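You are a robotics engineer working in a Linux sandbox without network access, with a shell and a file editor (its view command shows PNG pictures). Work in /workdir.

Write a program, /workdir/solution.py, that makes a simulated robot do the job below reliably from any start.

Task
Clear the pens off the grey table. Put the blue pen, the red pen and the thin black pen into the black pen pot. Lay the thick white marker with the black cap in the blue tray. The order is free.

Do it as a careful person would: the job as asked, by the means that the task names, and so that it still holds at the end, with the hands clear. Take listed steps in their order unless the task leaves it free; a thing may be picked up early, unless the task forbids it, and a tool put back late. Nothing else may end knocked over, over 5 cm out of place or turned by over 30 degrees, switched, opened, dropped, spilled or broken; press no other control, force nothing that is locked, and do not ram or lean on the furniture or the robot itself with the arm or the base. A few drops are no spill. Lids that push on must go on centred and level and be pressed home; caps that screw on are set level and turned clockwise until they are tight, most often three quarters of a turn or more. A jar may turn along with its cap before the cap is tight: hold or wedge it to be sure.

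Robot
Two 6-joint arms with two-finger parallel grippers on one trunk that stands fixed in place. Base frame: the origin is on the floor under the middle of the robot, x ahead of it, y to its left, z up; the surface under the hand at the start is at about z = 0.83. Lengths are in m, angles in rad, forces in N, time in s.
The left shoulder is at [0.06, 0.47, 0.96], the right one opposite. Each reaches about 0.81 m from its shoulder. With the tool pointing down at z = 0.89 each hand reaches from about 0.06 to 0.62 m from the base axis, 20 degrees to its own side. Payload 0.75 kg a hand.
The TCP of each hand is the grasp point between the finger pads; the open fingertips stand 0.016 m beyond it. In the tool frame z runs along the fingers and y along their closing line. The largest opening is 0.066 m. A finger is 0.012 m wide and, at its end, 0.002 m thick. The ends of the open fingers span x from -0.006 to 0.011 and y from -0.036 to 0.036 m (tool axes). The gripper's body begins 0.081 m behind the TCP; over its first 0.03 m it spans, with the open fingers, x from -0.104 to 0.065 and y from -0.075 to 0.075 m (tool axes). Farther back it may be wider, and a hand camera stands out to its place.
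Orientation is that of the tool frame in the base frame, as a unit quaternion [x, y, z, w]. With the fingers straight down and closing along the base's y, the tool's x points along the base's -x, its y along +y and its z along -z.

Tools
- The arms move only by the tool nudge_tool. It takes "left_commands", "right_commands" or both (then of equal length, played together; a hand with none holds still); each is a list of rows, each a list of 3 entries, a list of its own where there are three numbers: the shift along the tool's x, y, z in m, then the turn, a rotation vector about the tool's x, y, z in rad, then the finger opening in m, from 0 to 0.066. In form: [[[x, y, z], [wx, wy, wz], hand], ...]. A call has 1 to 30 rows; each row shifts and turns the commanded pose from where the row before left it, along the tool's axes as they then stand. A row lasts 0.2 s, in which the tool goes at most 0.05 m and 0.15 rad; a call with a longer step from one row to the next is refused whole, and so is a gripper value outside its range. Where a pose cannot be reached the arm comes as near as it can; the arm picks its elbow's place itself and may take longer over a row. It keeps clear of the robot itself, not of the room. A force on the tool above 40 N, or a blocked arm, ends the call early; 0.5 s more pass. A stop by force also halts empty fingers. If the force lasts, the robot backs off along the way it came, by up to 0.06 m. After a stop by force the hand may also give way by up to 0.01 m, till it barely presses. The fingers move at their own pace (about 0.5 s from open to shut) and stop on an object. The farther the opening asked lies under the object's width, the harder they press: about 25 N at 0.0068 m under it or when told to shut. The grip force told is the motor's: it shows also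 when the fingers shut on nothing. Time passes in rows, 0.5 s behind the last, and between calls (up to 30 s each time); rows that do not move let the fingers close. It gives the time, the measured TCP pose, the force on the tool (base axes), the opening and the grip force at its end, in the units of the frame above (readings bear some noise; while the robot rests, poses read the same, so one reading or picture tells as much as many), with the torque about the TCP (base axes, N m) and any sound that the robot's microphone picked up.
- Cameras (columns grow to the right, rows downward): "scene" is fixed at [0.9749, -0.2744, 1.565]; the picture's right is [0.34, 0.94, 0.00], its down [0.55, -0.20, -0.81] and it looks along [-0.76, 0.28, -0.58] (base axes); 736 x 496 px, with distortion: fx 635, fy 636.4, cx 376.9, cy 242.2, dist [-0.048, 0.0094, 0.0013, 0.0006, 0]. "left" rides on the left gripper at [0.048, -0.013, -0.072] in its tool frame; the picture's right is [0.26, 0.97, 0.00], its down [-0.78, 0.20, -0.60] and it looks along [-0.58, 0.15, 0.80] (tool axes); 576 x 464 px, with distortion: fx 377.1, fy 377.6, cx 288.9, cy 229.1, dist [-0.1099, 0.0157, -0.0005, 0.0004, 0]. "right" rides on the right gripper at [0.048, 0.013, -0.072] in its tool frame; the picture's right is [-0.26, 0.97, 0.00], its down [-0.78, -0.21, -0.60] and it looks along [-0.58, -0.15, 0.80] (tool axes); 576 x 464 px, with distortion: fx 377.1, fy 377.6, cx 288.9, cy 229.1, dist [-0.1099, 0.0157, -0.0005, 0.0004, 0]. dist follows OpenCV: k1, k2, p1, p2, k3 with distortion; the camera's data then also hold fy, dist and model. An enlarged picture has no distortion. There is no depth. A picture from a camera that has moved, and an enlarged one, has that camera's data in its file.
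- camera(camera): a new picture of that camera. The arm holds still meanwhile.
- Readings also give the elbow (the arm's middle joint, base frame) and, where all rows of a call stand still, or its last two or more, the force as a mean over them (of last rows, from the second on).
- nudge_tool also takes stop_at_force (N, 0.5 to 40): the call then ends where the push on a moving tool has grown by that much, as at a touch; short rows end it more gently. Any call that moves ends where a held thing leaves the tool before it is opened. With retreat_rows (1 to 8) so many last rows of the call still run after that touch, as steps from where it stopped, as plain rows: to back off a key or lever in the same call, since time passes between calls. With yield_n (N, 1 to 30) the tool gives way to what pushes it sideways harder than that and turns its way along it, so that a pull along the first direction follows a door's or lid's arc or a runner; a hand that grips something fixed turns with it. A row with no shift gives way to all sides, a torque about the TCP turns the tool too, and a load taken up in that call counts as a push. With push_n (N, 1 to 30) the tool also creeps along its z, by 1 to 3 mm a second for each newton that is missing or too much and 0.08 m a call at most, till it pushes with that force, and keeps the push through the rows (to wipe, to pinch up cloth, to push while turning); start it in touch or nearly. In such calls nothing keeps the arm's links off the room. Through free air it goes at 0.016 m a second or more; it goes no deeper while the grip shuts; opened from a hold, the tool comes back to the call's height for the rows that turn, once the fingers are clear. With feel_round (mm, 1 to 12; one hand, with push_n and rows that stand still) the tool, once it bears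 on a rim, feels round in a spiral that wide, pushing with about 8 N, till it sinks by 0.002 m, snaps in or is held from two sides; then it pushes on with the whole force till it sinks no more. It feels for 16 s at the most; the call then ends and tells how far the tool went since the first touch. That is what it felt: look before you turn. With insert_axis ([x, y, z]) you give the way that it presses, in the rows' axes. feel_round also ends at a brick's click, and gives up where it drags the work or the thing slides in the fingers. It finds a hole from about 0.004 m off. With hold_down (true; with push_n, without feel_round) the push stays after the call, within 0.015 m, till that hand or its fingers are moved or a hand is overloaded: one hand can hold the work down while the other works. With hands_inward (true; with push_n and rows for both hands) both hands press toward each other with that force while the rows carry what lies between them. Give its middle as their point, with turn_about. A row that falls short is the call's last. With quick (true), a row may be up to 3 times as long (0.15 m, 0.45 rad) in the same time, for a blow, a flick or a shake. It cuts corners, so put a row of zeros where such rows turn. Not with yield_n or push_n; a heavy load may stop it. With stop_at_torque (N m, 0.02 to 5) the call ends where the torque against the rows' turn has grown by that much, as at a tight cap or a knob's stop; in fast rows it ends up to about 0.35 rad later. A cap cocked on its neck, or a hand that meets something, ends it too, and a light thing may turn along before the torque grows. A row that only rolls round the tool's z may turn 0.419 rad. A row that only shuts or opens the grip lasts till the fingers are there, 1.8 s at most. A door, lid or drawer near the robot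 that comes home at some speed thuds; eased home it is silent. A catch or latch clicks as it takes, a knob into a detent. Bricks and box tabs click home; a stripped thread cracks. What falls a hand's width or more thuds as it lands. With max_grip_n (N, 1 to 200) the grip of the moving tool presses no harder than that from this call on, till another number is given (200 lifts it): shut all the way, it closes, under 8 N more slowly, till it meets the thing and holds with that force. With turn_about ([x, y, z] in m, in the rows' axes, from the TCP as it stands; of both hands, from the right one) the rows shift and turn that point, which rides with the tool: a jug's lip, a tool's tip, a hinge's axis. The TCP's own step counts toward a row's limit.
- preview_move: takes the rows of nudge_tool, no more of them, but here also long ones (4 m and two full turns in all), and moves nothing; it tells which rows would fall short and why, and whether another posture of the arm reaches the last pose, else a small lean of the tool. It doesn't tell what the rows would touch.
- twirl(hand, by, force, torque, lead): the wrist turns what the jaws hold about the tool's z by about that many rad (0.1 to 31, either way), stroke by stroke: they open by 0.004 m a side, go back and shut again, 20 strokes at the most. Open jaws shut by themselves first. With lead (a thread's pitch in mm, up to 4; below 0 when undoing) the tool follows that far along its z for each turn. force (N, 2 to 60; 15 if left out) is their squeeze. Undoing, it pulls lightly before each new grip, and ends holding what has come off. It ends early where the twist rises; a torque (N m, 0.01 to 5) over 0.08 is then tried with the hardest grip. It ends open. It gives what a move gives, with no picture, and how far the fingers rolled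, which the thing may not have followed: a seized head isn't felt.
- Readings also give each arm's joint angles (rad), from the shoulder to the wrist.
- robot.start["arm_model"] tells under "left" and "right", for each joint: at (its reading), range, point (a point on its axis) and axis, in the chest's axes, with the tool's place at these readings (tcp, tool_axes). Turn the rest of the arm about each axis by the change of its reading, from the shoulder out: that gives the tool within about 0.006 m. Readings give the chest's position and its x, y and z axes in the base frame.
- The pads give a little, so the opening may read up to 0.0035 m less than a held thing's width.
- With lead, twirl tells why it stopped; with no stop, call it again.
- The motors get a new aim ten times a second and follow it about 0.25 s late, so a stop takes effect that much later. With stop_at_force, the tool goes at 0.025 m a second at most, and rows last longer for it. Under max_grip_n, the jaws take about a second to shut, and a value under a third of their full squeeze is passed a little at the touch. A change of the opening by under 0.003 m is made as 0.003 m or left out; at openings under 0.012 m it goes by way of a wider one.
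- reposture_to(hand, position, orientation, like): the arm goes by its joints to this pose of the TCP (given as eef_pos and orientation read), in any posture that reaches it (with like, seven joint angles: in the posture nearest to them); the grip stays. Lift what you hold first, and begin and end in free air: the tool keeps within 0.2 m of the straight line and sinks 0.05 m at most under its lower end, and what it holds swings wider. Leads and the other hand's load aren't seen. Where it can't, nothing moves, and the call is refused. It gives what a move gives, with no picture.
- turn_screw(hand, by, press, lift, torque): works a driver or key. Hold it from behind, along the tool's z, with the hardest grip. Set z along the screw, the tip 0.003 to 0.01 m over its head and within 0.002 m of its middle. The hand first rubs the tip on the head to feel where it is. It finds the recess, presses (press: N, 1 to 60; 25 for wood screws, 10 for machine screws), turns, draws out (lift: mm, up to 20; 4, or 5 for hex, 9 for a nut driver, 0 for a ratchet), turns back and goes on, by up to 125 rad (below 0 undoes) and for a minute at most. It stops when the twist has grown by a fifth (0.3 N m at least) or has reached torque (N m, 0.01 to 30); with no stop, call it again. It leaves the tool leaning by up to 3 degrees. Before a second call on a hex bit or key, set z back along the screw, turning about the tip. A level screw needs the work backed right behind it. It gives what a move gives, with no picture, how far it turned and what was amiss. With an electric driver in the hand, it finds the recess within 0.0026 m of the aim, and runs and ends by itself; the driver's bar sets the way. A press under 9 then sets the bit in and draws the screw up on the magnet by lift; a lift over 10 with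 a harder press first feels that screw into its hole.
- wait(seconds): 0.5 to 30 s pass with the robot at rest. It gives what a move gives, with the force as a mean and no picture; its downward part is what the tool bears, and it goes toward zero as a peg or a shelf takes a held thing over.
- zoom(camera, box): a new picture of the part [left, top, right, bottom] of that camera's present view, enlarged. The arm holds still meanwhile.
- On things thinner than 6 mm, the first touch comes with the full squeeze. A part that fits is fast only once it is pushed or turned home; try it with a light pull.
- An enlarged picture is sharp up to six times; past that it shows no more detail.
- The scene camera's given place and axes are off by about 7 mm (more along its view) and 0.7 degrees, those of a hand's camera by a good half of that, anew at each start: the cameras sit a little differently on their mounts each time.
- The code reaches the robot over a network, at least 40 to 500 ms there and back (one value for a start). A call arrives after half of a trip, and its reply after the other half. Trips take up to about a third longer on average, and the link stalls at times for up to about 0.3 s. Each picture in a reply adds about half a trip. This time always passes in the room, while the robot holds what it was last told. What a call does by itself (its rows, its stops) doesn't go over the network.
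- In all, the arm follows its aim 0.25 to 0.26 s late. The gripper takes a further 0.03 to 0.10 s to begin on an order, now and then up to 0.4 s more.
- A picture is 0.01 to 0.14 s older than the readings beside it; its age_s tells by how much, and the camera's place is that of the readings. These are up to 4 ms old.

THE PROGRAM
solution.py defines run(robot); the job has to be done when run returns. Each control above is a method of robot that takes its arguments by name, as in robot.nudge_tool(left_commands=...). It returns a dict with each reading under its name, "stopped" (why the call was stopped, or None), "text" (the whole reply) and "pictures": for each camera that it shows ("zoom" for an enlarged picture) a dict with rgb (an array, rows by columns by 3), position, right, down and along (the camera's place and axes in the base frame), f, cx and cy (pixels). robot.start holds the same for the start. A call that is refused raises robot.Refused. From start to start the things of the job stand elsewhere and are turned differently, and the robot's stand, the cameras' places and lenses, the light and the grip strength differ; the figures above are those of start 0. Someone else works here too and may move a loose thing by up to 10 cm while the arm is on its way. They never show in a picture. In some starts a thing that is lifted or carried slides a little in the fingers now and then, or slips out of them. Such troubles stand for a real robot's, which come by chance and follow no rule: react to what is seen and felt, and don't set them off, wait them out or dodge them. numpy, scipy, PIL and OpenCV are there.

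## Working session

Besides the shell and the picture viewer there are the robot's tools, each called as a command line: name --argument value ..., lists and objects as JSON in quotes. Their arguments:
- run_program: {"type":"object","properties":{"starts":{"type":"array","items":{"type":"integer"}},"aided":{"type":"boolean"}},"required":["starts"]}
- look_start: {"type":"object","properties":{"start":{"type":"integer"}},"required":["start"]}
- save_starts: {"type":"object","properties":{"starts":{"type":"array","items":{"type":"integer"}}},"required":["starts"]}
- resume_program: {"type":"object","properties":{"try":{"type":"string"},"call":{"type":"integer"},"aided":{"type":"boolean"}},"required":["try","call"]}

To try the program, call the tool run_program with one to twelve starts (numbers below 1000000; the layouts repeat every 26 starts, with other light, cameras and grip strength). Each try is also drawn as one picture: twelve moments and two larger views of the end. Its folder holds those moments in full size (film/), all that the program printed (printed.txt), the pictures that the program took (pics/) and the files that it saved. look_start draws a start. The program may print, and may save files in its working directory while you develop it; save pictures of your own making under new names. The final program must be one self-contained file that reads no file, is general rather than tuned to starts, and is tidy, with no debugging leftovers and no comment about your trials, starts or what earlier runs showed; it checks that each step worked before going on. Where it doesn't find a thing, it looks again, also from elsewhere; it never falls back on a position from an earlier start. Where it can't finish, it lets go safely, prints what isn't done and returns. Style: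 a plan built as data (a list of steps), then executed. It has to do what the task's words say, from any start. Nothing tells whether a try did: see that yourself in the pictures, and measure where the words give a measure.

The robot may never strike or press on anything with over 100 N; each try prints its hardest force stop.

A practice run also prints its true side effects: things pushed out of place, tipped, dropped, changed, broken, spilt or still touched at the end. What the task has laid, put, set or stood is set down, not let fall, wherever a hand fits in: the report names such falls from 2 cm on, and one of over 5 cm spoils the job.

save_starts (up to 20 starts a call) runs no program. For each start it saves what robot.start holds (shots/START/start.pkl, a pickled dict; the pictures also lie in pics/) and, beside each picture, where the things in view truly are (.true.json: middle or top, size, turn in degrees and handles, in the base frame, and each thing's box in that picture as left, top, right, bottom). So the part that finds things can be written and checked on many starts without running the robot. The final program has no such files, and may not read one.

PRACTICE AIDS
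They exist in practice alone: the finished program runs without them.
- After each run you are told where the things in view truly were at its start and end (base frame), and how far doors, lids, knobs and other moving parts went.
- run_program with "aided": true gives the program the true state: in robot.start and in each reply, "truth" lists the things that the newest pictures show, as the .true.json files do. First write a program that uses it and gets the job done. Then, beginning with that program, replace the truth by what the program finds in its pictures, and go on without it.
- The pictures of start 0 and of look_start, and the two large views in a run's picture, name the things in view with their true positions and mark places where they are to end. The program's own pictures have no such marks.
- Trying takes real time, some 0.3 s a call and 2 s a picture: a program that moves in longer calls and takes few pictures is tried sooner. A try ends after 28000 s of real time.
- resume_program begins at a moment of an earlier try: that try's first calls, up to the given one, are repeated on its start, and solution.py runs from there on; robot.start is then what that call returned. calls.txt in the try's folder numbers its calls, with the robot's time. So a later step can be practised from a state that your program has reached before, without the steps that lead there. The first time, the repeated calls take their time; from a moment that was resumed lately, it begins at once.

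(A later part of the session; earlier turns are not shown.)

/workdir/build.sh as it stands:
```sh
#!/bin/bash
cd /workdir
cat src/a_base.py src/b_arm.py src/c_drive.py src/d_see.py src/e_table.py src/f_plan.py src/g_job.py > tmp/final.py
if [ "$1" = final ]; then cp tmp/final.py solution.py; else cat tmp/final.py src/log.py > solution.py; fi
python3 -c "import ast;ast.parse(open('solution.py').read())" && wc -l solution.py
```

```bash
cd /workdir; cat src/g_job.py src/log.py
```

```text
# ---------------------------------------------------------------- the job

class Job:
    """The moves of the task. Each raises Trouble where its own check fails."""

    def __init__(self, robot):
        self.robot = robot
        self.arms = {side: Arm(robot, side) for side in SHOULDER}
        left, right = self.arms.values()
        left.partner, right.partner = right, left
        self.table = Table(robot, self.arms)
        self.held = None  # The grasp by which a stick is being held.
        self.failed_grasps = []

    # ---- getting about

    def gap(self, arm, joints):
        """How far a posture keeps from everything: the things, the table and the other arm."""
        balls = arm_balls(arm.side, joints, arm.opening, arm.load)
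        return min(self.table.gap(balls[:-10]), self.table.gap_to_pot(balls[-10:]),
                   np.min(balls[:, 2] - balls[:, 3]) - TABLE_Z - TRAY_HEIGHT,
                   gap_between(balls, arm.partner.balls()) - 0.02)

    def travel(self, arm, tcp, axes):
        goal = inverse(arm.side, tcp, axes, slack=0.1)
        if goal is None:
            raise Trouble(f"the {arm.side} arm can't reach there")
        arm.swing(route(arm.posture(), goal, lambda joints: self.gap(arm, joints)))

    def park(self, *arms):
        for arm in arms or self.arms.values():
            place = np.array([0.28, 1.05 * SHOULDER[arm.side][1], 1.12])
            if length(arm.aim[0] - place) > 0.001:
                self.travel(arm, place, tool_axes(0.0, 0.0))

    def nearer_arm(self, point):
        """The arm on the point's side, with the other one out of its way."""
        arm = self.arms["left" if point[1] > 0 else "right"]
        self.park(arm.partner)
        return arm

    def point_camera(self, arm, point, distance, facing, hindrance=lambda balls: 0.0):
        arm.opening = FULL_OPENING
        self.travel(arm, *choose_vantage(
            arm.side, point, distance, facing,
            lambda joints: (5 * shortfall(self.gap(arm, joints), 0.035)
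                            + hindrance(arm_balls(arm.side, joints, arm.opening)))))

    # ---- finding and taking

    def search(self, kind):
        """Find a stick, and the pot and the tray: by the scene camera, else by the hands' cameras.
        Also tells whether the scene camera found it."""
        table = self.table
        self.park()
        last = table.sticks.get(kind)
        found = table.survey("scene").get(kind)
        by_scene = found is not None
        middle = (table.edge or 0.25) + 0.15
        spots = [np.array([middle, y, TABLE_Z]) for y in (0.3, -0.28, 0.0)]
        spots = [spot for spot in (last and last.centre, table.pot) if spot is not None] + spots
        looks = list(product((0.0, np.pi / 2), spots))
        while not (found and table.tray and table.pot is not None):
            if not looks:
                raise Trouble(f"the {kind.name} or its place was not found")
            turn, spot = looks.pop(0)
            arm = self.nearer_arm(spot)
            self.point_camera(arm, at_height(spot, TABLE_Z), 0.4, bearing(table.scene.origin - spot) + turn)
            seen = table.survey(arm.side)
            found = found or seen.get(kind)
        return found, by_scene

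    def look_closely(self, kind):
        """Find the stick, look at it with the hand that will take it, and return the grasp."""
        table = self.table
        stick, by_scene = self.search(kind)
        grasp = choose_grasp(table, stick, self.failed_grasps)
        for _ in range(4):
            arm, known = self.arms[grasp.side], [table.pot, table.tray, *table.sticks.values()]
            self.park(arm.partner)
            self.point_camera(arm, stick.centre, 0.23, grasp.azimuth)
            close = table.survey(arm.side).get(kind)
            if close is None:
                table.ghosts.append(stick)
                self.failed_grasps.append(grasp)
                raise Trouble(f"the {kind.name} is not where it was seen")
            if by_scene:
                table.calibrate(stick, close, known)
            former, grasp = grasp, choose_grasp(table, close, self.failed_grasps, favoured=grasp)
            if alike(former, grasp) and length(close.centre - stick.centre) < 0.05:
                break
            stick, by_scene = close, False
        return grasp

    def straddle(self, arm, grasp):
        """Bring the open fingers down to the table on both sides of the stick."""
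        kind, (tcp, axes) = grasp.stick.kind, grasp.pose()
        self.travel(arm, tcp - 0.09 * axes[:, 2], axes)
        arm.line(tcp - 0.03 * axes[:, 2])
        seen = self.table.track(arm, grasp.stick, trust=1.0)
        if seen is None:
            raise Trouble(f"the {kind.name} is no longer in front of the fingers")
        grasp.stick = seen
        for _ in range(3):
            tcp, axes = grasp.pose()
            tcp = tcp + (axes - arm.axes) @ PINCH
            arm.home_in(tcp + 0.016 * UP)
            arm.home_in(tcp + 0.009 * UP)
            arm.feel_down(tcp[2])
            arm.ease_off(0.0015 if kind == MARKER or grasp.room_to_edge(self.table) < 0.004 else None)
            grasp.stick = self.table.track(arm, grasp.stick, trust=4.0) or grasp.stick
            offset = grasp.stick.centre - arm.tcp - arm.axes @ PINCH
            reach, aside = offset @ grasp.along(), offset @ np.cross(UP, grasp.along())
            if abs(aside) < grasp.opening / 2 - kind.radius - 0.002 and abs(reach - grasp.reach) < 0.014:
                grasp.reach = reach
                return
            arm.shift(0.03 * UP)
        raise Trouble(f"the fingers don't get round the {kind.name}")

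    def take(self, kind):
        grasp = self.look_closely(kind)
        self.failed_grasps.append(grasp)
        arm = self.arms[grasp.side]
        self.park(arm.partner)
        arm.opening = grasp.opening
        self.straddle(arm, grasp)
        self.held, arm.load = grasp, grasp.load()
        arm.set_fingers(0.0)
        self.check_hold(least=1.2)
        arm.home_in(arm.tcp - 0.03 * arm.axes[:, 2] + 0.06 * UP)
        self.check_hold()
        self.failed_grasps.pop()
        self.table.sticks.pop(kind, None)

    def still_holding(self, least=0.7):
        """Whether the fingers stand about as far apart as the stick is thick, by least times its
        radius or more. If not, they are opened."""
        if self.held:
            radius = self.held.stick.kind.radius
            if not least * radius < self.arms[self.held.side].width < 2 * radius + 0.005:
                self.let_go(self.held.opening)
        return self.held is not None

    def check_hold(self, least=0.7):
        name = self.held.stick.kind.name
        if not self.still_holding(least):
            raise Trouble(f"the {name} is not between the fingers")

    def let_go(self, opening):
        arm = self.arms[self.held.side]
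        self.held = arm.load = None
        arm.set_fingers(opening)

    def set_down(self, tcp, axes):
        """Lower the held stick until it lies at this pose of the hand, and let go of it."""
        arm, kind = self.arms[self.held.side], self.held.stick.kind
        arm.line(tcp + 0.025 * UP, axes)
        arm.home_in(tcp + 0.011 * UP)
        arm.feel_down(tcp[2], margin=0.014)
        arm.ease_off()
        self.let_go(2 * kind.radius + 0.012)
        arm.shift(0.03 * UP)
        arm.rise(0.08)

    def deliver(self, delivery):
        """Bring the held stick to its place; begin again from above as long as it is still held."""
        grasp = self.held
        while True:
            try:
                return delivery(self.arms[grasp.side])
            except Trouble as trouble:
                grasp.setbacks += 1
                if not self.still_holding() or grasp.setbacks == 4:
                    raise
                print(f"Beginning again with the {grasp.stick.kind.name}: {trouble}.")
                self.clear_hands()

    # ---- the marker

    def lay_marker(self):
        self.take(MARKER)
        self.deliver(self.lay_in_tray)
        marker, _ = self.search(MARKER)
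        if not self.table.in_tray(marker):
            raise Trouble("the marker does not lie in the tray")
        self.table.placed.add(MARKER)

    def lay_in_tray(self, arm):
        table, grasp = self.table, self.held

        def pose():
            _, axes = level_axes(arm.side, table.tray, grasp.tilt)
            resting = at_height(table.tray.centre, TABLE_Z + TRAY_FLOOR + MARKER_RADIUS)
            return resting - axes @ held_point(grasp.tilt, grasp.reach), axes

        tcp, axes = pose()
        self.travel(arm, tcp + 0.15 * UP, axes)
        from_afar = fit_tray(table.view("scene"))
        table.tray = fit_tray(table.view(arm.side)) or from_afar or table.tray
        tcp, axes = pose()
        self.travel(arm, tcp + 0.045 * UP, axes)
        now = fit_tray(table.view("scene"), former=from_afar)
        if now and from_afar and length(now.centre - from_afar.centre) > 0.02:
            table.tray = now
            raise Trouble("the tray has been moved")
        self.check_hold()
        self.set_down(tcp, axes)

    # ---- the pens

    def pot_pen(self, kind):
        self.take(kind)
        self.deliver(self.stand_in_pot)
        self.table.placed.add(kind)

    def watch_pot(self, observer, before):
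        """Views of the pot with what has changed since before, each shifted so that the pot stands
        where it is taken to be; and the places where the views themselves show it."""
        table = self.table
        views = table.pot_views(observer.side)
        places = [fit_pot(view, table.pot) for view in views]
        shown = [entry for entry in zip(views, before, places) if entry[2] is not None]
        if not shown:
            table.survey("scene", pens=[])
            raise Trouble("the pot is not to be seen")
        if np.mean([length((place - table.pot)[:2]) for _, _, place in shown]) > 0.035:
            table.pot = at_height(shown[-1][2], TABLE_Z)
            raise Trouble("the pot is not where it was")
        for view, earlier, place in shown:
            view.note_change(earlier)
            view.origin = view.origin + table.pot - place
        return [view for view, _, _ in shown], places

    def check_pot_stayed(self, observer, places):
        table = self.table
        now = [fit_pot(view, table.pot) for view in table.pot_views(observer.side)]
        shifts = [(new - old) * [1, 1, 0] for new, old in zip(now, places) if new is not None and old is not None]
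        if shifts and min(map(length, shifts)) > 0.02:
            table.pot = table.pot + np.mean(shifts, 0)
            raise Trouble("the pot has been moved")

    def post_observer(self, arm):
        """Point the free hand's camera at the pot, from another side after repeated setbacks. It keeps
        clear of the holding hand's way down, and out of the scene camera's sight if it can."""
        table = self.table
        way_down = np.vstack([arm.balls() - [0, 0, drop, 0] for drop in (0.1, 0.2)])
        sight = np.column_stack([np.linspace(table.pot + PEN_HOVER * UP, table.scene.origin, 30), np.full(30, 0.03)])
        facing = bearing(-arm.axes[:, 2])
        if self.held.setbacks > 1:
            facing = bearing(table.pot - SHOULDER[arm.partner.side]) + (-1) ** self.held.setbacks * 0.6
        self.point_camera(arm.partner, table.pot + 0.1 * UP, 0.4, facing,
                          lambda balls: (5 * shortfall(gap_between(balls, way_down), 0.06)
                                         + 0.7 * (gap_between(balls, sight) < 0)))
        self.robot.wait(seconds=0.5)

    def sight_tip(self, arm, views):
        """Where the views show the held pen's lower tip."""
        grasp = self.held
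        pinch, hang = arm.tcp + arm.axes @ PINCH, grasp.reach + PEN_LENGTH / 2
        sightings = [fit_hanging_pen(view, pinch, arm.axes, grasp.slant(), hang) for view in views]
        best = max(sightings, key=lambda sighting: sighting.match)
        swing = max(grasp.swing + best.swing, 0.0)  # Its weight swings it one way only.
        if best.match > 0.85 and abs(swing - grasp.swing) > 0.2:
            grasp.swing = swing
            arm.load = grasp.load()
            raise Trouble("the pen has swung round between the fingers")
        sightings = [sighting for sighting in sightings if sighting.match > 0.55 and abs(sighting.swing) < 0.5]
        if not sightings:
            raise Trouble("the held pen is not seen where it should hang")
        return locate_tip(arm.tcp + arm.axes @ held_point(grasp.slant(), hang), sightings)

    def stand_in_pot(self, arm):
        table, grasp, observer = self.table, self.held, arm.partner
        _, axes = upright_axes(arm.side, table.pot, grasp.slant())
        tip = held_point(grasp.slant(), grasp.reach + PEN_LENGTH / 2)
        upward = axes @ unit(PINCH - tip)

        def tcp_for(height):
            """The TCP that brings the tip to this height, on a way down along the pen's own lean."""
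            return (at_height(table.pot, TABLE_Z + height) - axes @ tip
                    + upward * [1, 1, 0] * (height - POT_HEIGHT) * 0.7)

        self.park(observer)
        self.travel(arm, tcp_for(PEN_HIGH), axes)
        self.post_observer(arm)
        before = table.pot_views(observer.side)
        arm.home_in(tcp_for(PEN_HOVER), step=0.015)
        self.check_hold()
        views, places = self.watch_pot(observer, before)
        error = self.sight_tip(arm, views) - (arm.tcp + axes @ tip)
        lowest = at_height(error, min(error[2], 0.0))  # The tip is taken to hang as low as it may.
        arm.home_in(at_height(tcp_for(PEN_HOVER) - error, arm.tcp[2]))
        self.lower_pen(arm, lambda height: tcp_for(height) - lowest, abs(error[2]))
        self.check_pot_stayed(observer, places)
        self.check_hold()
        self.let_go(0.026)
        table.pot_filled = True
        arm.shift(0.02 * UP - 0.07 * axes[:, 2])
        arm.rise(0.05)
        self.park(arm)
        if max(leaning_pen_score(view, table.pot) for view in self.watch_pot(observer, before)[0]) < 0.5:
            raise Trouble("the pen is not seen standing in the pot")
        if self.lies_about(table.glimpse(observer.side, grasp.stick.kind)):
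            raise Trouble("the pen lies beside the pot")

    def lower_pen(self, arm, tcp_for, doubt_in_height):
        """Lower the pen's tip to the pot's floor, which it may meet later by the doubt in its height."""
        pushes = []
        for height in (0.12, 0.1, 0.085, 0.07, 0.055, 0.04, 0.026, 0.014):
            arm.home_in(tcp_for(height), step=0.012)
            pushes.append(max(arm.push, 4.0))
            if arm.push > np.median(pushes) + 6:
                break
        else:
            arm.feel_down(tcp_for(POT_FLOOR - doubt_in_height / 2)[2], margin=0.016 + doubt_in_height / 2)
        if arm.tcp[2] > tcp_for(0.035)[2]:
            raise Trouble("the pen doesn't go into the pot")
        arm.ease_off()

    # ---- keeping order

    def clear_hands(self):
        """Raise the hands, with what they hold, above all that stands on the table."""
        for arm in self.arms.values():
            balls = arm.balls()[:-10]
            lacking = TABLE_Z + 0.15 - np.min(balls[:, 2] - balls[:, 3])
            if lacking > 0:
                arm.rise(lacking + 0.01)

    def recover(self):
        """After trouble: lay what is held back where it was taken, and get the hands out of the way."""
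        for _ in range(3):
            try:
                holding = self.still_holding()
                self.clear_hands()
                if holding:
                    arm, (tcp, axes) = self.arms[self.held.side], self.held.pose()
                    self.failed_grasps.append(self.held)
                    self.park(arm.partner)
                    self.travel(arm, tcp + 0.06 * UP, axes)
                    self.set_down(tcp, axes)
                return self.park()
            except (Trouble, self.robot.Refused) as trouble:
                print(f"Could not clear the hands: {trouble}.")

    def lies_about(self, stick):
        """Whether a stick that was glimpsed is borne out by a look from close by, away from its place."""
        if stick is None or self.table.in_tray(stick):
            return False
        arm = self.nearer_arm(stick.centre)
        self.point_camera(arm, stick.centre, 0.28, bearing(stick.centre - SHOULDER[arm.side]))
        close = self.table.glimpse(arm.side, stick.kind)
        return close is not None and close.score > 0.5 and not self.table.in_tray(close)

    def review(self):
        """Look over the table with the hands clear, and strike off what is not in its place after all."""
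        self.park()
        for kind, stick in self.table.survey("scene", PENS).items():
            if kind in self.table.placed and stick.score > 0.55 and self.lies_about(stick):
                self.table.placed.discard(kind)
        self.park()


@dataclass
class Step:
    text: str
    kind: Kind
    action: Callable


def make_plan(job):
    """The marker first; then the pens, the nearest to the pot first, while that is still empty."""
    table = job.table

    def distance(kind):
        known = kind in table.sticks and table.pot is not None
        return length(table.sticks[kind].centre - table.pot) if known else np.inf

    return [Step("lay the marker in the blue tray", MARKER, job.lay_marker)] + [
        Step(f"put the {kind.name} into the pen pot", kind, lambda kind=kind: job.pot_pen(kind))
        for kind in sorted(PENS, key=distance)]


def run(robot):
    job = Job(robot)

    def attempt(text, action):
        try:
            action()
        except (Trouble, robot.Refused) as trouble:
            print(f"Could not {text}: {trouble}.")
            job.recover()

    attempt("look over the table", job.review)
    plan = pending = make_plan(job)
    for _ in range(6):
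        for step in pending:
            attempt(step.text, step.action)
        attempt("look over the table", job.review)
        pending = [step for step in plan if step.kind not in job.table.placed]
        if not pending:
            break
    print("Not done: " + "; ".join(step.text for step in pending) + "." if pending else "Done.")

# ---- development only
import pickle, traceback, sys, functools, time
_out=open('trace.txt','w'); _print=print; _spy=None
def T(*a):
    _print('[%3d %5.1f]'%(len(_spy.log)-1,_spy.state['time_s']),*a,file=_out,flush=True)
def print(*a): T('>>>',*a); _print(*a)
def mm(x): return np.round(np.asarray(x)*1000).astype(int).tolist()
class Spy:
    def __init__(s,robot):
        s._r=robot; s.start=robot.start; s.Refused=robot.Refused; s.log=[]; s.state={}
        s.keep('start',{},robot.start)
    def keep(s,name,kw,r):
        if 'left_eef_pos' in r: s.state={k:v for k,v in r.items() if k not in('pictures','text','truth','arm_model')}
        pics={c:{**p,'rgb':cv2.imencode('.png',p['rgb'])[1]} for c,p in r.get('pictures',{}).items()}
        f=sys._getframe(); names=[]
        while f: names.append(f.f_code.co_name); f=f.f_back
        tag='/'.join(n for n in names[::-1] if n in vars(Job) and n[0]!='_' or n in('track','survey','feel_down','ease_off'))
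        s.log.append(dict(name=name,tag=tag,kw={k:v for k,v in kw.items() if 'commands' not in k},state=s.state,pictures=pics,truth=r.get('truth'),text=r.get('text','')))
        for line in r.get('text','').split('\n'):
            if name=='nudge_tool' and not line.strip().startswith(('stops so','time_s','left','right','chest')): T('     text:',line[:200])
    def __getattr__(s,name):
        f=getattr(s._r,name)
        def call(**kw):
            r=f(**kw); s.keep(name,kw,r); return r
        return call
def wrap(owner,name,show):
    f=owner[name] if isinstance(owner,dict) else getattr(owner,name)
    def g(*a,**k):
        r=f(*a,**k); T(name,show(r,*a,**k)); return r
    owner.__setitem__(name,g) if isinstance(owner,dict) else setattr(owner,name,g)
def S(s): return 'None' if s is None else '%s %s %.0f %.2f'%(s.kind.name[:4],mm(s.centre),np.degrees(bearing(s.direction)),s.score)
def keepstate(t): _spy.log[-1]['table']=dict(pot=t.pot,edge=t.edge,tray=t.tray and (t.tray.centre,t.tray.yaw),sticks={k.name:(s.centre,s.direction,s.score) for k,s in t.sticks.items()},placed=[k.name for k in t.placed],mounts=dict(t.mounts),scene_error=t.scene_error)
wrap(Table,'survey',lambda r,t,c,*a,**k:(keepstate(t),'%s | %s | pot %s tray %s edge %s'%(c,' | '.join(S(s) for s in r.values()),t.pot is not None and mm(t.pot),t.tray and mm(t.tray.centre[:2]),t.edge and mm(t.edge)))[1])
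def _tr(r,t,arm,s,trust):
    keepstate(t); _spy.log[-1]['prior']=(s.kind.name,s.centre,s.direction)
    if r is None: return 'LOST'
    o=r.centre-arm.tcp-arm.axes@PINCH; d=r.direction*np.sign(r.direction@-arm.axes[:,0]); n=o-(o@d)*d
    return '%s moved %s reach %d aside %d below %d'%(S(r),mm(r.centre-s.centre),mm(o@d),mm(o@np.cross(UP,d)),mm(-n[2]))
wrap(Table,'track',_tr)
wrap(Table,'calibrate',lambda r,t,*a:mm(t.scene_error))
wrap(globals(),'choose_grasp',lambda g,*a,**k:'%s az %.0f tilt %.0f roll %.0f reach %d open %d'%(g.side,np.degrees(g.azimuth),np.degrees(g.tilt),np.degrees(g.roll),mm(g.reach),mm(g.opening)))
wrap(globals(),'fit_hanging_pen',lambda r,*a:'tip %s swing %.0f match %.2f'%(mm(r.tip),np.degrees(r.swing),r.match))
wrap(globals(),'locate_tip',lambda r,e,s:'%d sightings, expected %s off %s'%(len(s),mm(e),mm(r-e)))
wrap(Job,'lies_about',lambda r,j,s:'%s %s'%(S(s),r))
wrap(globals(),'leaning_pen_score',lambda r,*a:'%.2f'%r)
wrap(Arm,'set_fingers',lambda r,a,o:'%d -> %.1f F %s'%(mm(o),a.width*1000,_spy.state[a.side+'_wrist_force']))
wrap(Arm,'feel_down',lambda r,a,e,**k:'dz %.1f lag %.1f F %s'%((a.tcp[2]-e)*1000,(a.tcp[2]-a.aim[0][2])*1000,_spy.state[a.side+'_wrist_force']))
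_lg=Job.let_go
def _letgo(j,o):
    a=j.arms[j.held.side]; T('let_go at',mm(a.tcp),_spy.state[a.side+'_wrist_force'],'pot',mm(j.table.pot)); _lg(j,o)
Job.let_go=_letgo
_run=run
def run(robot):
    global _spy
    _spy=Spy(robot)
    try: _run(_spy)
    except Exception: print(traceback.format_exc())
    finally: T('end'); _print('calls',len(_spy.log),'time',_spy.state['time_s']); pickle.dump(_spy.log,open('log.pkl','wb'))
```

```bash
cd /workdir; ./build.sh; cat ck.py; cat tl.py; cat lg.py
```

```text
1511 solution.py
"""summary per run dir: troubles + notable numbers"""
import sys,glob,re
for d in sorted(sum([glob.glob(f'runs/{int(r):03d}_*') for r in sys.argv[1:]],[])):
    L=open(d+'/trace.txt').read().split('\n'); out=[]
    for l in L:
        if '>>>' in l and 'Done.' not in l: out.append(l[:12]+l.split('>>>')[1][:150])
        if 'lies_about' in l and 'None' not in l and 'mark' not in l: out.append(l[:100])
    print(d[5:],L[-2][:12]); [print('    ',o) for o in out]
# timeline of a slice of a log: tl.py RUN START from to
import sys,numpy as np
from lg import log
L=log(sys.argv[1],sys.argv[2]); a,b=int(sys.argv[3]),int(sys.argv[4])
mm=lambda x:np.round(np.array(x)*1000).astype(int).tolist()
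for i in range(a,min(b+1,len(L))):
    e=L[i]; s=e['state']; h=sys.argv[5] if len(sys.argv)>5 else min(('left','right'),key=lambda h:s[h+'_eef_pos'][2])
    t=''
    if e['pictures'] and e['truth']: t=' '.join('%s%s%.0f'%(x['name'][:5],mm(x['centre']),x.get('yaw',0) or 0) for x in e['truth'] if x['name'] in('pen','pen pot','marker pen') and 'centre' in x)
    print(i,'%.1f'%s['time_s'],e['name'][:5],e['kw'].get('camera',''),'/'.join(e['tag'].split('/')[-2:]),h[0],mm(s[h+'_eef_pos']),'w%.1f'%(s[h+'_width']*1000),'F',[round(f) for f in s[h+'_wrist_force']],t)
import pickle,cv2,numpy as np,glob
def log(run,start="*"):
    L=pickle.load(open(glob.glob(f'runs/{int(run):03d}_start{start}/log.pkl')[0],'rb'))
    return L
def pic(e,c=None):
    c=c or next(iter(e['pictures'])); p=dict(e['pictures'][c]); p['rgb']=cv2.imdecode(p['rgb'],1); return p
def show(run,idx,cols=4,w=380,start="*"):
    from sheet import sheet
    L=log(run,start); ims=[]
    for i in idx:
        im=pic(L[i])['rgb'][:,:,::-1].copy(); cv2.putText(im,f"{i} {L[i]['tag']}",(5,22),0,.8,(0,255,255),2); ims.append(im)
    sheet(ims,'tmp/s.png',cols,w)
```

run_program --starts '[104,105,106,107,108,109,110,111,112,113,114,115]' --aided true

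```text
start 104: the program ran to its end; ended at 1770 s after 1094 calls; force stops 0; side effects: pen pot tipped; pen pot was pushed out of place; pen is still touched; picture: runs/019_start104/film.png
truly, at the start (base frame, m): pen middle [0.224, 0.343, 0.835], turned -75.0 degrees; pen pot middle [0.263, 0.16, 0.878], turned 178.0 degrees; pen middle [0.42, 0.293, 0.835], turned 95.0 degrees; pen middle [0.394, -0.003, 0.835], turned 26.0 degrees; marker pen middle [0.371, -0.1, 0.839], turned 25.0 degrees; blue tray top [0.312, -0.311, 0.832], turned 163.0 degrees; blue tray middle [0.312, -0.311, 0.841], turned 163.0 degrees; blank pink-grip toothbrush middle [0.572, 0.171, 0.843], turned 0.0 degrees; blank toothbrush middle [0.572, 0.247, 0.843], turned -1.0 degrees; blank green-grip toothbrush middle [0.577, 0.209, 0.843], turned 0.0 degrees; blank orange-grip toothbrush middle [0.575, 0.133, 0.843], turned -1.0 degrees; grey tray middle [0.575, 0.19, 0.841], turned -90.0 degrees
truly, at the end (base frame, m): pen middle [0.127, 0.156, 0.838], turned 176.0 degrees; pen pot middle [0.225, 0.235, 0.868], turned 128.0 degrees; pen middle [0.42, 0.288, 0.836], turned 100.0 degrees; pen middle [0.361, 0.081, 0.836], turned 1.0 degrees; marker pen middle [0.304, -0.312, 0.843], turned 74.0 degrees; blue tray top [0.312, -0.311, 0.832], turned 163.0 degrees; blue tray middle [0.312, -0.311, 0.841], turned 163.0 degrees; belt switch middle [0.54, -0.635, 0.9], turned to 0.0 degrees (shut 0.0, open 60.0); sponge middle [0.52, -0.44, 0.846]; hex key middle [0.525, -0.53, 0.832], turned -10.0 degrees; belt speed dial middle [0.54, -0.7, 0.9], turned to 0.0 degrees (shut 0.0, open 120.0); lamp switch middle [0.54, -0.765, 0.9], turned to 60.0 degrees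 (shut 0.0, open 60.0)
truly, parts that move: belt switch turns from 0 (shut) to 60 (open) degrees: 0 at the start, 0 to 0 on the way, 0 at the end; belt speed dial turns from 0 (shut) to 120 (open) degrees: 0 at the start, 0 to 0 on the way, 0 at the end; lamp switch turns from 0 (shut) to 60 (open) degrees: 60 at the start, 60 to 60 on the way, 60 at the end
with the red pen: there is no clear way for the arm.
Could not put the red pen into the pen pot: the pot is not to be seen.
Could not put the blue pen into the pen pot: the left arm was halted: out of reach.
Beginning again with the black pen: the pot is not to be seen.
Beginning again with the black pen: the pot is not to be seen.
Beginning again with the black pen: the pot is not to be seen.
Could not put the black pen into the pen pot: the pot is not to be seen.
Beginning again with the red pen: the pot is not to be seen.
Beginning again with the red pen: the pot is not to be seen.
Beginning again with the red pen: there is no clear way for the arm.
Could not put the red pen into the pen pot: the pot is not to be seen.
Could not put the blue pen into the pen pot: the left arm was halted: out of reach.
Beginning again with the black pen: the pot is not to be seen.
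Beginning again with the black pen: the pot is not to be seen.
Beginning again with the black pen: the pot is not to be seen.
Could not put the black pen into the pen pot: the pot is not to be seen.
Beginning again with the red pen: the pot is not to be seen.
Beginning again with the red pen: the pot is not to be seen.
Beginning again with the red pen: the pot is not to be seen.
Could not put the red pen into the pen pot: the pot is not to be seen.
Could not put the blue pen into the pen pot: the left arm was halted: out of reach.
Beginning again with the black pen: the pot is not to be seen.
Beginning again with the black pen: the pot is not to be seen.
Beginning again with the black pen: the pot is not to be seen.
Could not put the black pen into the pen pot: the pot is not to be seen.
Could not put the red pen into the pen pot: the red pen is not between the fingers.
Could not put the blue pen into the pen pot: the left arm was halted: out of reach.
Beginning again with the black pen: the pot is not to be seen.
Beginning again with the black pen: the pot is not to be seen.
Beginning again with the black pen: the pot is not to be seen.
Could not put the black pen into the pen pot: the pot is not to be seen.
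Beginning again with the red pen: the pot is not to be seen.
Beginning again with the red pen: the pot is not to be seen.
Beginning again with the red pen: the pot is not to be seen.
Could not put the red pen into the pen pot: the pot is not to be seen.
Not done: put the blue pen into the pen pot; put the black pen into the pen pot; put the red pen into the pen pot.
calls 1095 time 1769.3

start 105: the program ran to its end; ended at 395 s after 280 calls; force stops 0; side effects: none; picture: runs/019_start105/film.png
truly, at the start (base frame, m): pen middle [0.347, 0.418, 0.835], turned 75.0 degrees; pen pot middle [0.26, 0.138, 0.878], turned 3.0 degrees; pen middle [0.421, 0.293, 0.835], turned 104.0 degrees; pen middle [0.375, -0.048, 0.835], turned 131.0 degrees; marker pen middle [0.223, -0.041, 0.839], turned -94.0 degrees; blue tray top [0.306, -0.305, 0.832], turned -85.0 degrees; blue tray middle [0.306, -0.305, 0.841], turned -85.0 degrees; blank pink-grip toothbrush middle [0.572, 0.171, 0.843], turned 0.0 degrees; blank green-grip toothbrush middle [0.577, 0.209, 0.843], turned 0.0 degrees; blank toothbrush middle [0.572, 0.247, 0.843], turned -1.0 degrees; blank orange-grip toothbrush middle [0.575, 0.133, 0.843], turned -1.0 degrees; grey tray middle [0.575, 0.19, 0.841], turned -90.0 degrees
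truly, at the end (base frame, m): pen middle [0.276, 0.148, 0.9], turned 21.0 degrees; pen pot middle [0.259, 0.138, 0.878], turned 3.0 degrees; pen middle [0.27, 0.132, 0.894], turned 19.0 degrees; pen middle [0.244, 0.146, 0.894], turned 34.0 degrees; marker pen middle [0.304, -0.303, 0.843], turned -173.0 degrees; blue tray top [0.306, -0.305, 0.832], turned -85.0 degrees; blue tray middle [0.306, -0.305, 0.841], turned -85.0 degrees; sponge middle [0.52, -0.44, 0.846]; belt switch middle [0.54, -0.635, 0.9], turned to 0.0 degrees (shut 0.0, open 60.0); hex key middle [0.525, -0.53, 0.832], turned -10.0 degrees; belt speed dial middle [0.54, -0.7, 0.9], turned to 0.0 degrees (shut 0.0, open 120.0)
truly, parts that move: belt switch turns from 0 (shut) to 60 (open) degrees: 0 at the start, 0 to 0 on the way, 0 at the end; belt speed dial turns from 0 (shut) to 120 (open) degrees: 0 at the start, 0 to 0 on the way, 0 at the end
Could not lay the marker in the blue tray: the marker is no longer in front of the fingers.
Could not put the red pen into the pen pot: the left arm was halted: stopped in row 4 (left hand): the held thing left the tool; the commanded pose is now the measured one.
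Could not put the blue pen into the pen pot: the left arm was halted: stopped in row 6 (left hand): the held thing left the tool; the commanded pose is now the measured one.
Done.
calls 281 time 395.1

start 106: the program ran to its end; ended at 279 s after 220 calls; force stops 0; side effects: none; picture: runs/019_start106/film.png
truly, at the start (base frame, m): pen middle [0.323, 0.388, 0.835], turned 33.0 degrees; pen pot middle [0.285, 0.143, 0.878], turned -150.0 degrees; pen middle [0.342, 0.243, 0.835], turned 3.0 degrees; pen middle [0.496, -0.029, 0.835], turned -23.0 degrees; marker pen middle [0.269, -0.004, 0.839], turned 1.0 degrees; blue tray top [0.309, -0.363, 0.832], turned -73.0 degrees; sponge middle [0.52, -0.44, 0.846]; belt switch middle [0.54, -0.635, 0.9], turned to 0.0 degrees (shut 0.0, open 60.0); blue tray middle [0.309, -0.363, 0.841], turned -73.0 degrees; hex key middle [0.525, -0.53, 0.832], turned -10.0 degrees; blank pink-grip toothbrush middle [0.572, 0.171, 0.843], turned 0.0 degrees; blank orange-grip toothbrush middle [0.575, 0.133, 0.843], turned -1.0 degrees; blank green-grip toothbrush middle [0.577, 0.209, 0.843], turned 0.0 degrees; blank toothbrush middle [0.572, 0.247, 0.843], turned -1.0 degrees; grey tray middle [0.575, 0.19, 0.841], turned -90.0 degrees
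truly, at the end (base frame, m): pen middle [0.289, 0.154, 0.892], turned -164.0 degrees; pen pot middle [0.285, 0.143, 0.878], turned -150.0 degrees; pen middle [0.297, 0.134, 0.894], turned 24.0 degrees; pen middle [0.289, 0.144, 0.894], turned -160.0 degrees; marker pen middle [0.313, -0.361, 0.843], turned 15.0 degrees; blue tray top [0.308, -0.364, 0.832], turned -73.0 degrees; blue tray middle [0.308, -0.364, 0.841], turned -73.0 degrees; sponge middle [0.52, -0.44, 0.846]; belt switch middle [0.54, -0.635, 0.9], turned to 0.0 degrees (shut 0.0, open 60.0); hex key middle [0.525, -0.53, 0.832], turned -10.0 degrees; belt speed dial middle [0.54, -0.7, 0.9], turned to 0.0 degrees (shut 0.0, open 120.0)
truly, parts that move: belt switch turns from 0 (shut) to 60 (open) degrees: 0 at the start, 0 to 0 on the way, 0 at the end; belt speed dial turns from 0 (shut) to 120 (open) degrees: 0 at the start, 0 to 0 on the way, 0 at the end
Done.
calls 221 time 278.6

start 107: the program ran to its end; ended at 327 s after 246 calls; force stops 0; side effects: none; picture: runs/019_start107/film.png
truly, at the start (base frame, m): pen middle [0.295, 0.29, 0.835], turned -88.0 degrees; pen pot middle [0.437, -0.05, 0.878], turned -1.0 degrees; pen middle [0.311, 0.095, 0.835], turned -127.0 degrees; pen middle [0.454, -0.138, 0.835], turned -21.0 degrees; marker pen middle [0.293, -0.042, 0.839], turned 137.0 degrees; blue tray top [0.48, -0.331, 0.832], turned -79.0 degrees; blank pink-grip toothbrush middle [0.572, 0.071, 0.843], turned 0.0 degrees; blank orange-grip toothbrush middle [0.575, 0.033, 0.843], turned -1.0 degrees; blank green-grip toothbrush middle [0.577, 0.109, 0.843], turned 0.0 degrees; blank toothbrush middle [0.572, 0.147, 0.843], turned -1.0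 degrees; grey tray middle [0.575, 0.09, 0.841], turned -90.0 degrees; blue tray middle [0.48, -0.331, 0.841], turned -79.0 degrees
truly, at the end (base frame, m): pen middle [0.43, -0.057, 0.893], turned -12.0 degrees; pen pot middle [0.438, -0.051, 0.878], turned -1.0 degrees; pen middle [0.45, -0.044, 0.893], turned -20.0 degrees; pen middle [0.44, -0.049, 0.896], turned 174.0 degrees; marker pen middle [0.471, -0.34, 0.843], turned 13.0 degrees; blue tray top [0.48, -0.331, 0.832], turned -79.0 degrees; sponge middle [0.52, -0.54, 0.846]; blue tray middle [0.48, -0.331, 0.841], turned -79.0 degrees; hex key middle [0.525, -0.63, 0.832], turned -10.0 degrees; belt switch middle [0.54, -0.735, 0.9], turned to 0.0 degrees (shut 0.0, open 60.0)
truly, parts that move: belt switch turns from 0 (shut) to 60 (open) degrees: 0 at the start, 0 to 0 on the way, 0 at the end
Could not put the red pen into the pen pot: the red pen is not between the fingers.
Done.
calls 247 time 327.2

start 108: the program ran to its end; ended at 371 s after 260 calls; force stops 0; side effects: none; picture: runs/019_start108/film.png
truly, at the start (base frame, m): pen middle [0.381, 0.214, 0.835], turned 88.0 degrees; pen pot middle [0.331, -0.09, 0.878], turned 170.0 degrees; pen middle [0.377, 0.042, 0.835], turned -5.0 degrees; pen middle [0.424, -0.134, 0.835], turned 93.0 degrees; marker pen middle [0.223, -0.243, 0.839], turned 86.0 degrees; blue tray top [0.353, -0.415, 0.832], turned 91.0 degrees; blue tray middle [0.353, -0.415, 0.841], turned 91.0 degrees
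truly, at the end (base frame, m): pen middle [0.319, -0.093, 0.893], turned 151.0 degrees; pen pot middle [0.33, -0.09, 0.878], turned 169.0 degrees; pen middle [0.326, -0.083, 0.893], turned -28.0 degrees; pen middle [0.339, -0.077, 0.894], turned 172.0 degrees; marker pen middle [0.356, -0.412, 0.843], turned 6.0 degrees; blue tray top [0.353, -0.415, 0.832], turned 91.0 degrees; blue tray middle [0.353, -0.415, 0.841], turned 91.0 degrees; sponge middle [0.52, -0.59, 0.846]; hex key middle [0.525, -0.68, 0.832], turned -10.0 degrees; belt switch middle [0.54, -0.785, 0.9], turned to 0.0 degrees (shut 0.0, open 60.0)
truly, parts that move: belt switch turns from 0 (shut) to 60 (open) degrees: 0 at the start, 0 to 0 on the way, 0 at the end
Could not put the black pen into the pen pot: the black pen is not between the fingers.
Done.
calls 261 time 370.3

start 109: the program ran to its end; ended at 692 s after 322 calls; force stops 0; side effects: none; picture: runs/019_start109/film.png
truly, at the start (base frame, m): pen middle [0.321, 0.26, 0.835], turned -73.0 degrees; pen pot middle [0.436, 0.109, 0.878], turned 176.0 degrees; pen middle [0.303, 0.144, 0.835], turned -4.0 degrees; pen middle [0.38, -0.055, 0.835], turned -116.0 degrees; marker pen middle [0.459, -0.102, 0.839], turned 96.0 degrees; blue tray top [0.357, -0.375, 0.832], turned -64.0 degrees; blue tray middle [0.357, -0.375, 0.841], turned -64.0 degrees
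truly, at the end (base frame, m): pen middle [0.44, 0.129, 0.895], turned -164.0 degrees; pen pot middle [0.438, 0.11, 0.878], turned 177.0 degrees; pen middle [0.458, 0.119, 0.901], turned -155.0 degrees; pen middle [0.428, 0.11, 0.892], turned -147.0 degrees; marker pen middle [0.349, -0.373, 0.843], turned 24.0 degrees; blue tray top [0.357, -0.375, 0.832], turned -64.0 degrees; blue tray middle [0.357, -0.375, 0.841], turned -64.0 degrees; sponge middle [0.57, -0.49, 0.846]; belt switch middle [0.59, -0.685, 0.9], turned to 0.0 degrees (shut 0.0, open 60.0); hex key middle [0.575, -0.58, 0.832], turned -10.0 degrees
truly, parts that move: belt switch turns from 0 (shut) to 60 (open) degrees: 0 at the start, 0 to 0 on the way, 0 at the end; belt speed dial turns from 0 (shut) to 120 (open) degrees: 0 at the start, 0 to 0 on the way, 0 at the end
Could not put the black pen into the pen pot: the black pen is no longer in front of the fingers.
Could not put the black pen into the pen pot: the left arm was halted: stopped in row 1 (left hand): the held thing left the tool; the commanded pose is now the measured one.
Could not put the black pen into the pen pot: the black pen or its place was not found.
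Could not put the black pen into the pen pot: the black pen or its place was not found.
Could not put the black pen into the pen pot: the black pen or its place was not found.
Could not put the black pen into the pen pot: the black pen or its place was not found.
Not done: put the black pen into the pen pot.
calls 323 time 691.5

start 110: the program ran to its end; ended at 423 s after 260 calls; force stops 0; side effects: none; picture: runs/019_start110/film.png
truly, at the start (base frame, m): pen middle [0.448, 0.328, 0.835], turned -24.0 degrees; pen pot middle [0.385, -0.007, 0.878], turned -72.0 degrees; pen middle [0.335, 0.172, 0.835], turned -84.0 degrees; pen middle [0.562, -0.235, 0.835], turned -25.0 degrees; marker pen middle [0.368, -0.214, 0.839], turned 19.0 degrees; blue tray top [0.419, -0.434, 0.832], turned 22.0 degrees
truly, at the end (base frame, m): pen middle [0.406, -0.017, 0.901], turned 165.0 degrees; pen pot middle [0.385, -0.011, 0.878], turned -75.0 degrees; pen middle [0.375, -0.02, 0.894], turned -18.0 degrees; pen middle [0.393, -0.004, 0.893], turned 170.0 degrees; marker pen middle [0.423, -0.447, 0.844], turned 113.0 degrees; blue tray top [0.418, -0.434, 0.832], turned 22.0 degrees; blue tray middle [0.418, -0.434, 0.841], turned 22.0 degrees; sponge middle [0.62, -0.54, 0.846]
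truly, parts that move: belt switch turns from 0 (shut) to 60 (open) degrees: 0 at the start, 0 to 0 on the way, 0 at the end; belt speed dial turns from 0 (shut) to 120 (open) degrees: 0 at the start, 0 to 0 on the way, 0 at the end
Could not lay the marker in the blue tray: the marker is no longer in front of the fingers.
Beginning again with the blue pen: something is in the way under the hand.
Done.
calls 261 time 419.9

start 111: the program ran to its end; ended at 329 s after 212 calls; force stops 0; side effects: none; picture: runs/019_start111/film.png
truly, at the start (base frame, m): pen middle [0.47, 0.277, 0.835], turned -79.0 degrees; pen pot middle [0.344, 0.158, 0.878], turned 72.0 degrees; pen middle [0.37, 0.401, 0.835], turned 44.0 degrees; pen middle [0.536, 0.012, 0.835], turned -40.0 degrees; marker pen middle [0.296, -0.048, 0.839], turned 32.0 degrees; blue tray top [0.499, -0.195, 0.832], turned 97.0 degrees; belt switch middle [0.59, -0.585, 0.9], turned to 0.0 degrees (shut 0.0, open 60.0); sponge middle [0.57, -0.39, 0.846]; belt speed dial middle [0.59, -0.65, 0.9], turned to 0.0 degrees (shut 0.0, open 120.0); hex key middle [0.575, -0.48, 0.832], turned -10.0 degrees; blank pink-grip toothbrush middle [0.622, 0.221, 0.843], turned 0.0 degrees; blank orange-grip toothbrush middle [0.625, 0.183, 0.843], turned -1.0 degrees; blank green-grip toothbrush middle [0.627, 0.259, 0.843], turned 0.0 degrees; grey tray middle [0.625, 0.24, 0.841], turned -90.0 degrees; blank toothbrush middle [0.622, 0.297, 0.843], turned -1.0 degrees
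truly, at the end (base frame, m): pen middle [0.355, 0.148, 0.893], turned -158.0 degrees; pen pot middle [0.342, 0.158, 0.878], turned 71.0 degrees; pen middle [0.349, 0.168, 0.892], turned -174.0 degrees; pen middle [0.342, 0.143, 0.895], turned 154.0 degrees; marker pen middle [0.494, -0.201, 0.843], turned 13.0 degrees; blue tray top [0.499, -0.195, 0.832], turned 96.0 degrees; belt switch middle [0.59, -0.585, 0.9], turned to 0.0 degrees (shut 0.0, open 60.0); belt speed dial middle [0.59, -0.65, 0.9], turned to 0.0 degrees (shut 0.0, open 120.0); sponge middle [0.57, -0.39, 0.846]; hex key middle [0.575, -0.48, 0.832], turned -10.0 degrees; lamp switch middle [0.59, -0.715, 0.9], turned to 60.0 degrees (shut 0.0, open 60.0)
truly, parts that move: belt switch turns from 0 (shut) to 60 (open) degrees: 0 at the start, 0 to 0 on the way, 0 at the end; belt speed dial turns from 0 (shut) to 120 (open) degrees: 0 at the start, 0 to 0 on the way, 0 at the end; lamp switch turns from 0 (shut) to 60 (open) degrees: 60 at the start, 60 to 60 on the way, 60 at the end
Done.
calls 213 time 328.2

start 112: the program ran to its end; ended at 373 s after 234 calls; force stops 0; side effects: none; picture: runs/019_start112/film.png
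truly, at the start (base frame, m): pen middle [0.427, 0.177, 0.835], turned 176.0 degrees; pen pot middle [0.327, 0.083, 0.878], turned -108.0 degrees; pen middle [0.44, 0.33, 0.835], turned 165.0 degrees; pen middle [0.509, -0.046, 0.835], turned 161.0 degrees; marker pen middle [0.303, -0.041, 0.839], turned 14.0 degrees; blue tray top [0.383, -0.35, 0.832], turned -92.0 degrees; blue tray middle [0.383, -0.35, 0.841], turned -92.0 degrees; blank pink-grip toothbrush middle [0.622, 0.121, 0.843], turned 0.0 degrees; blank orange-grip toothbrush middle [0.625, 0.083, 0.843], turned -1.0 degrees
truly, at the end (base frame, m): pen middle [0.325, 0.072, 0.893], turned 136.0 degrees; pen pot middle [0.326, 0.083, 0.878], turned -107.0 degrees; pen middle [0.334, 0.105, 0.902], turned 30.0 degrees; pen middle [0.338, 0.088, 0.896], turned 50.0 degrees; marker pen middle [0.379, -0.347, 0.843], turned 0.0 degrees; blue tray top [0.383, -0.35, 0.832], turned -92.0 degrees; blue tray middle [0.383, -0.35, 0.841], turned -92.0 degrees; sponge middle [0.57, -0.49, 0.846]; belt switch middle [0.59, -0.685, 0.9], turned to 0.0 degrees (shut 0.0, open 60.0); hex key middle [0.575, -0.58, 0.832], turned -10.0 degrees
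truly, parts that move: belt switch turns from 0 (shut) to 60 (open) degrees: 0 at the start, 0 to 0 on the way, 0 at the end; belt speed dial turns from 0 (shut) to 120 (open) degrees: 0 at the start, 0 to 0 on the way, 0 at the end
Done.
calls 235 time 372.4

start 113: the program ran to its end; ended at 333 s after 219 calls; force stops 0; side effects: none; picture: runs/019_start113/film.png
truly, at the start (base frame, m): pen middle [0.269, 0.102, 0.835], turned 157.0 degrees; pen pot middle [0.397, 0.113, 0.878], turned 94.0 degrees; pen middle [0.383, 0.275, 0.835], turned -85.0 degrees; pen middle [0.395, -0.163, 0.835], turned -66.0 degrees; marker pen middle [0.287, -0.188, 0.839], turned -113.0 degrees; blue tray top [0.302, -0.407, 0.832], turned -8.0 degrees; blank pink-grip toothbrush middle [0.572, 0.071, 0.843], turned 0.0 degrees; blank toothbrush middle [0.572, 0.147, 0.843], turned -1.0 degrees; blank green-grip toothbrush middle [0.577, 0.109, 0.843], turned 0.0 degrees; blank orange-grip toothbrush middle [0.575, 0.033, 0.843], turned -1.0 degrees; grey tray middle [0.575, 0.09, 0.841], turned -90.0 degrees; blue tray middle [0.302, -0.407, 0.841], turned -8.0 degrees
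truly, at the end (base frame, m): pen middle [0.399, 0.117, 0.895], turned 20.0 degrees; pen pot middle [0.395, 0.113, 0.878], turned 94.0 degrees; pen middle [0.398, 0.13, 0.894], turned -164.0 degrees; pen middle [0.405, 0.11, 0.892], turned -154.0 degrees; marker pen middle [0.291, -0.403, 0.843], turned -99.0 degrees; blue tray top [0.301, -0.407, 0.832], turned -8.0 degrees; blue tray middle [0.301, -0.407, 0.841], turned -8.0 degrees; sponge middle [0.52, -0.54, 0.846]; hex key middle [0.525, -0.63, 0.832], turned -10.0 degrees; belt switch middle [0.54, -0.735, 0.9], turned to 0.0 degrees (shut 0.0, open 60.0)
truly, parts that move: belt switch turns from 0 (shut) to 60 (open) degrees: 0 at the start, 0 to 0 on the way, 0 at the end
Done.
calls 220 time 332.8

start 114: the program ran to its end; ended at 695 s after 346 calls; force stops 0; side effects: pen on the floor; picture: runs/019_start114/film.png
truly, at the start (base frame, m): pen middle [0.311, 0.128, 0.835], turned -148.0 degrees; pen pot middle [0.339, 0.002, 0.878], turned -64.0 degrees; pen middle [0.428, 0.252, 0.835], turned 70.0 degrees; pen middle [0.461, -0.005, 0.835], turned 74.0 degrees; marker pen middle [0.387, -0.222, 0.839], turned 130.0 degrees; blue tray top [0.345, -0.433, 0.832], turned 158.0 degrees; blue tray middle [0.345, -0.433, 0.841], turned 158.0 degrees
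truly, at the end (base frame, m): pen pot middle [0.339, 0.002, 0.878], turned -64.0 degrees; pen middle [0.348, -0.006, 0.895], turned 17.0 degrees; pen middle [0.344, 0.007, 0.894], turned 22.0 degrees; marker pen middle [0.344, -0.44, 0.842], turned 64.0 degrees; blue tray top [0.349, -0.435, 0.832], turned 158.0 degrees; blue tray middle [0.349, -0.435, 0.841], turned 158.0 degrees; sponge middle [0.57, -0.54, 0.846]; hex key middle [0.575, -0.63, 0.832], turned -10.0 degrees; belt switch middle [0.59, -0.735, 0.9], turned to 0.0 degrees (shut 0.0, open 60.0)
truly, parts that move: belt switch turns from 0 (shut) to 60 (open) degrees: 0 at the start, 0 to 0 on the way, 0 at the end
Could not lay the marker in the blue tray: the right arm was halted: stopped in row 6 (right hand): the held thing left the tool; the commanded pose is now the measured one.
Could not put the blue pen into the pen pot: the left arm was halted: stopped in row 12 (left hand): the held thing left the tool; the commanded pose is now the measured one.
Could not put the blue pen into the pen pot: the blue pen or its place was not found.
Could not put the blue pen into the pen pot: the blue pen or its place was not found.
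Could not put the blue pen into the pen pot: the blue pen or its place was not found.
Could not put the blue pen into the pen pot: the blue pen or its place was not found.
Could not put the blue pen into the pen pot: the blue pen or its place was not found.
Not done: put the blue pen into the pen pot.
calls 347 time 695.0

start 115: the program ran to its end; ended at 340 s after 227 calls; force stops 0; side effects: none; picture: runs/019_start115/film.png
truly, at the start (base frame, m): pen middle [0.272, 0.262, 0.835], turned 93.0 degrees; pen pot middle [0.315, 0.003, 0.878], turned 150.0 degrees; pen middle [0.377, 0.175, 0.835], turned -95.0 degrees; pen middle [0.507, -0.09, 0.835], turned -93.0 degrees; marker pen middle [0.298, -0.131, 0.839], turned 143.0 degrees; blue tray top [0.338, -0.345, 0.832], turned 169.0 degrees; blue tray middle [0.338, -0.345, 0.841], turned 169.0 degrees; blank pink-grip toothbrush middle [0.622, 0.071, 0.843], turned 0.0 degrees; blank toothbrush middle [0.622, 0.147, 0.843], turned -1.0 degrees; blank green-grip toothbrush middle [0.627, 0.109, 0.843], turned 0.0 degrees; blank orange-grip toothbrush middle [0.625, 0.033, 0.843], turned -1.0 degrees; grey tray middle [0.625, 0.09, 0.841], turned -90.0 degrees
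truly, at the end (base frame, m): pen middle [0.323, 0.001, 0.893], turned -6.0 degrees; pen pot middle [0.315, 0.002, 0.878], turned 150.0 degrees; pen middle [0.322, -0.012, 0.894], turned 177.0 degrees; pen middle [0.336, 0.012, 0.9], turned 7.0 degrees; marker pen middle [0.334, -0.348, 0.843], turned 77.0 degrees; blue tray top [0.338, -0.345, 0.832], turned 169.0 degrees; blue tray middle [0.338, -0.345, 0.841], turned 169.0 degrees; sponge middle [0.57, -0.54, 0.846]; hex key middle [0.575, -0.63, 0.832], turned -10.0 degrees; belt switch middle [0.59, -0.735, 0.9], turned to 0.0 degrees (shut 0.0, open 60.0)
truly, parts that move: belt switch turns from 0 (shut) to 60 (open) degrees: 0 at the start, 0 to 0 on the way, 0 at the end
Done.
calls 228 time 339.6
```

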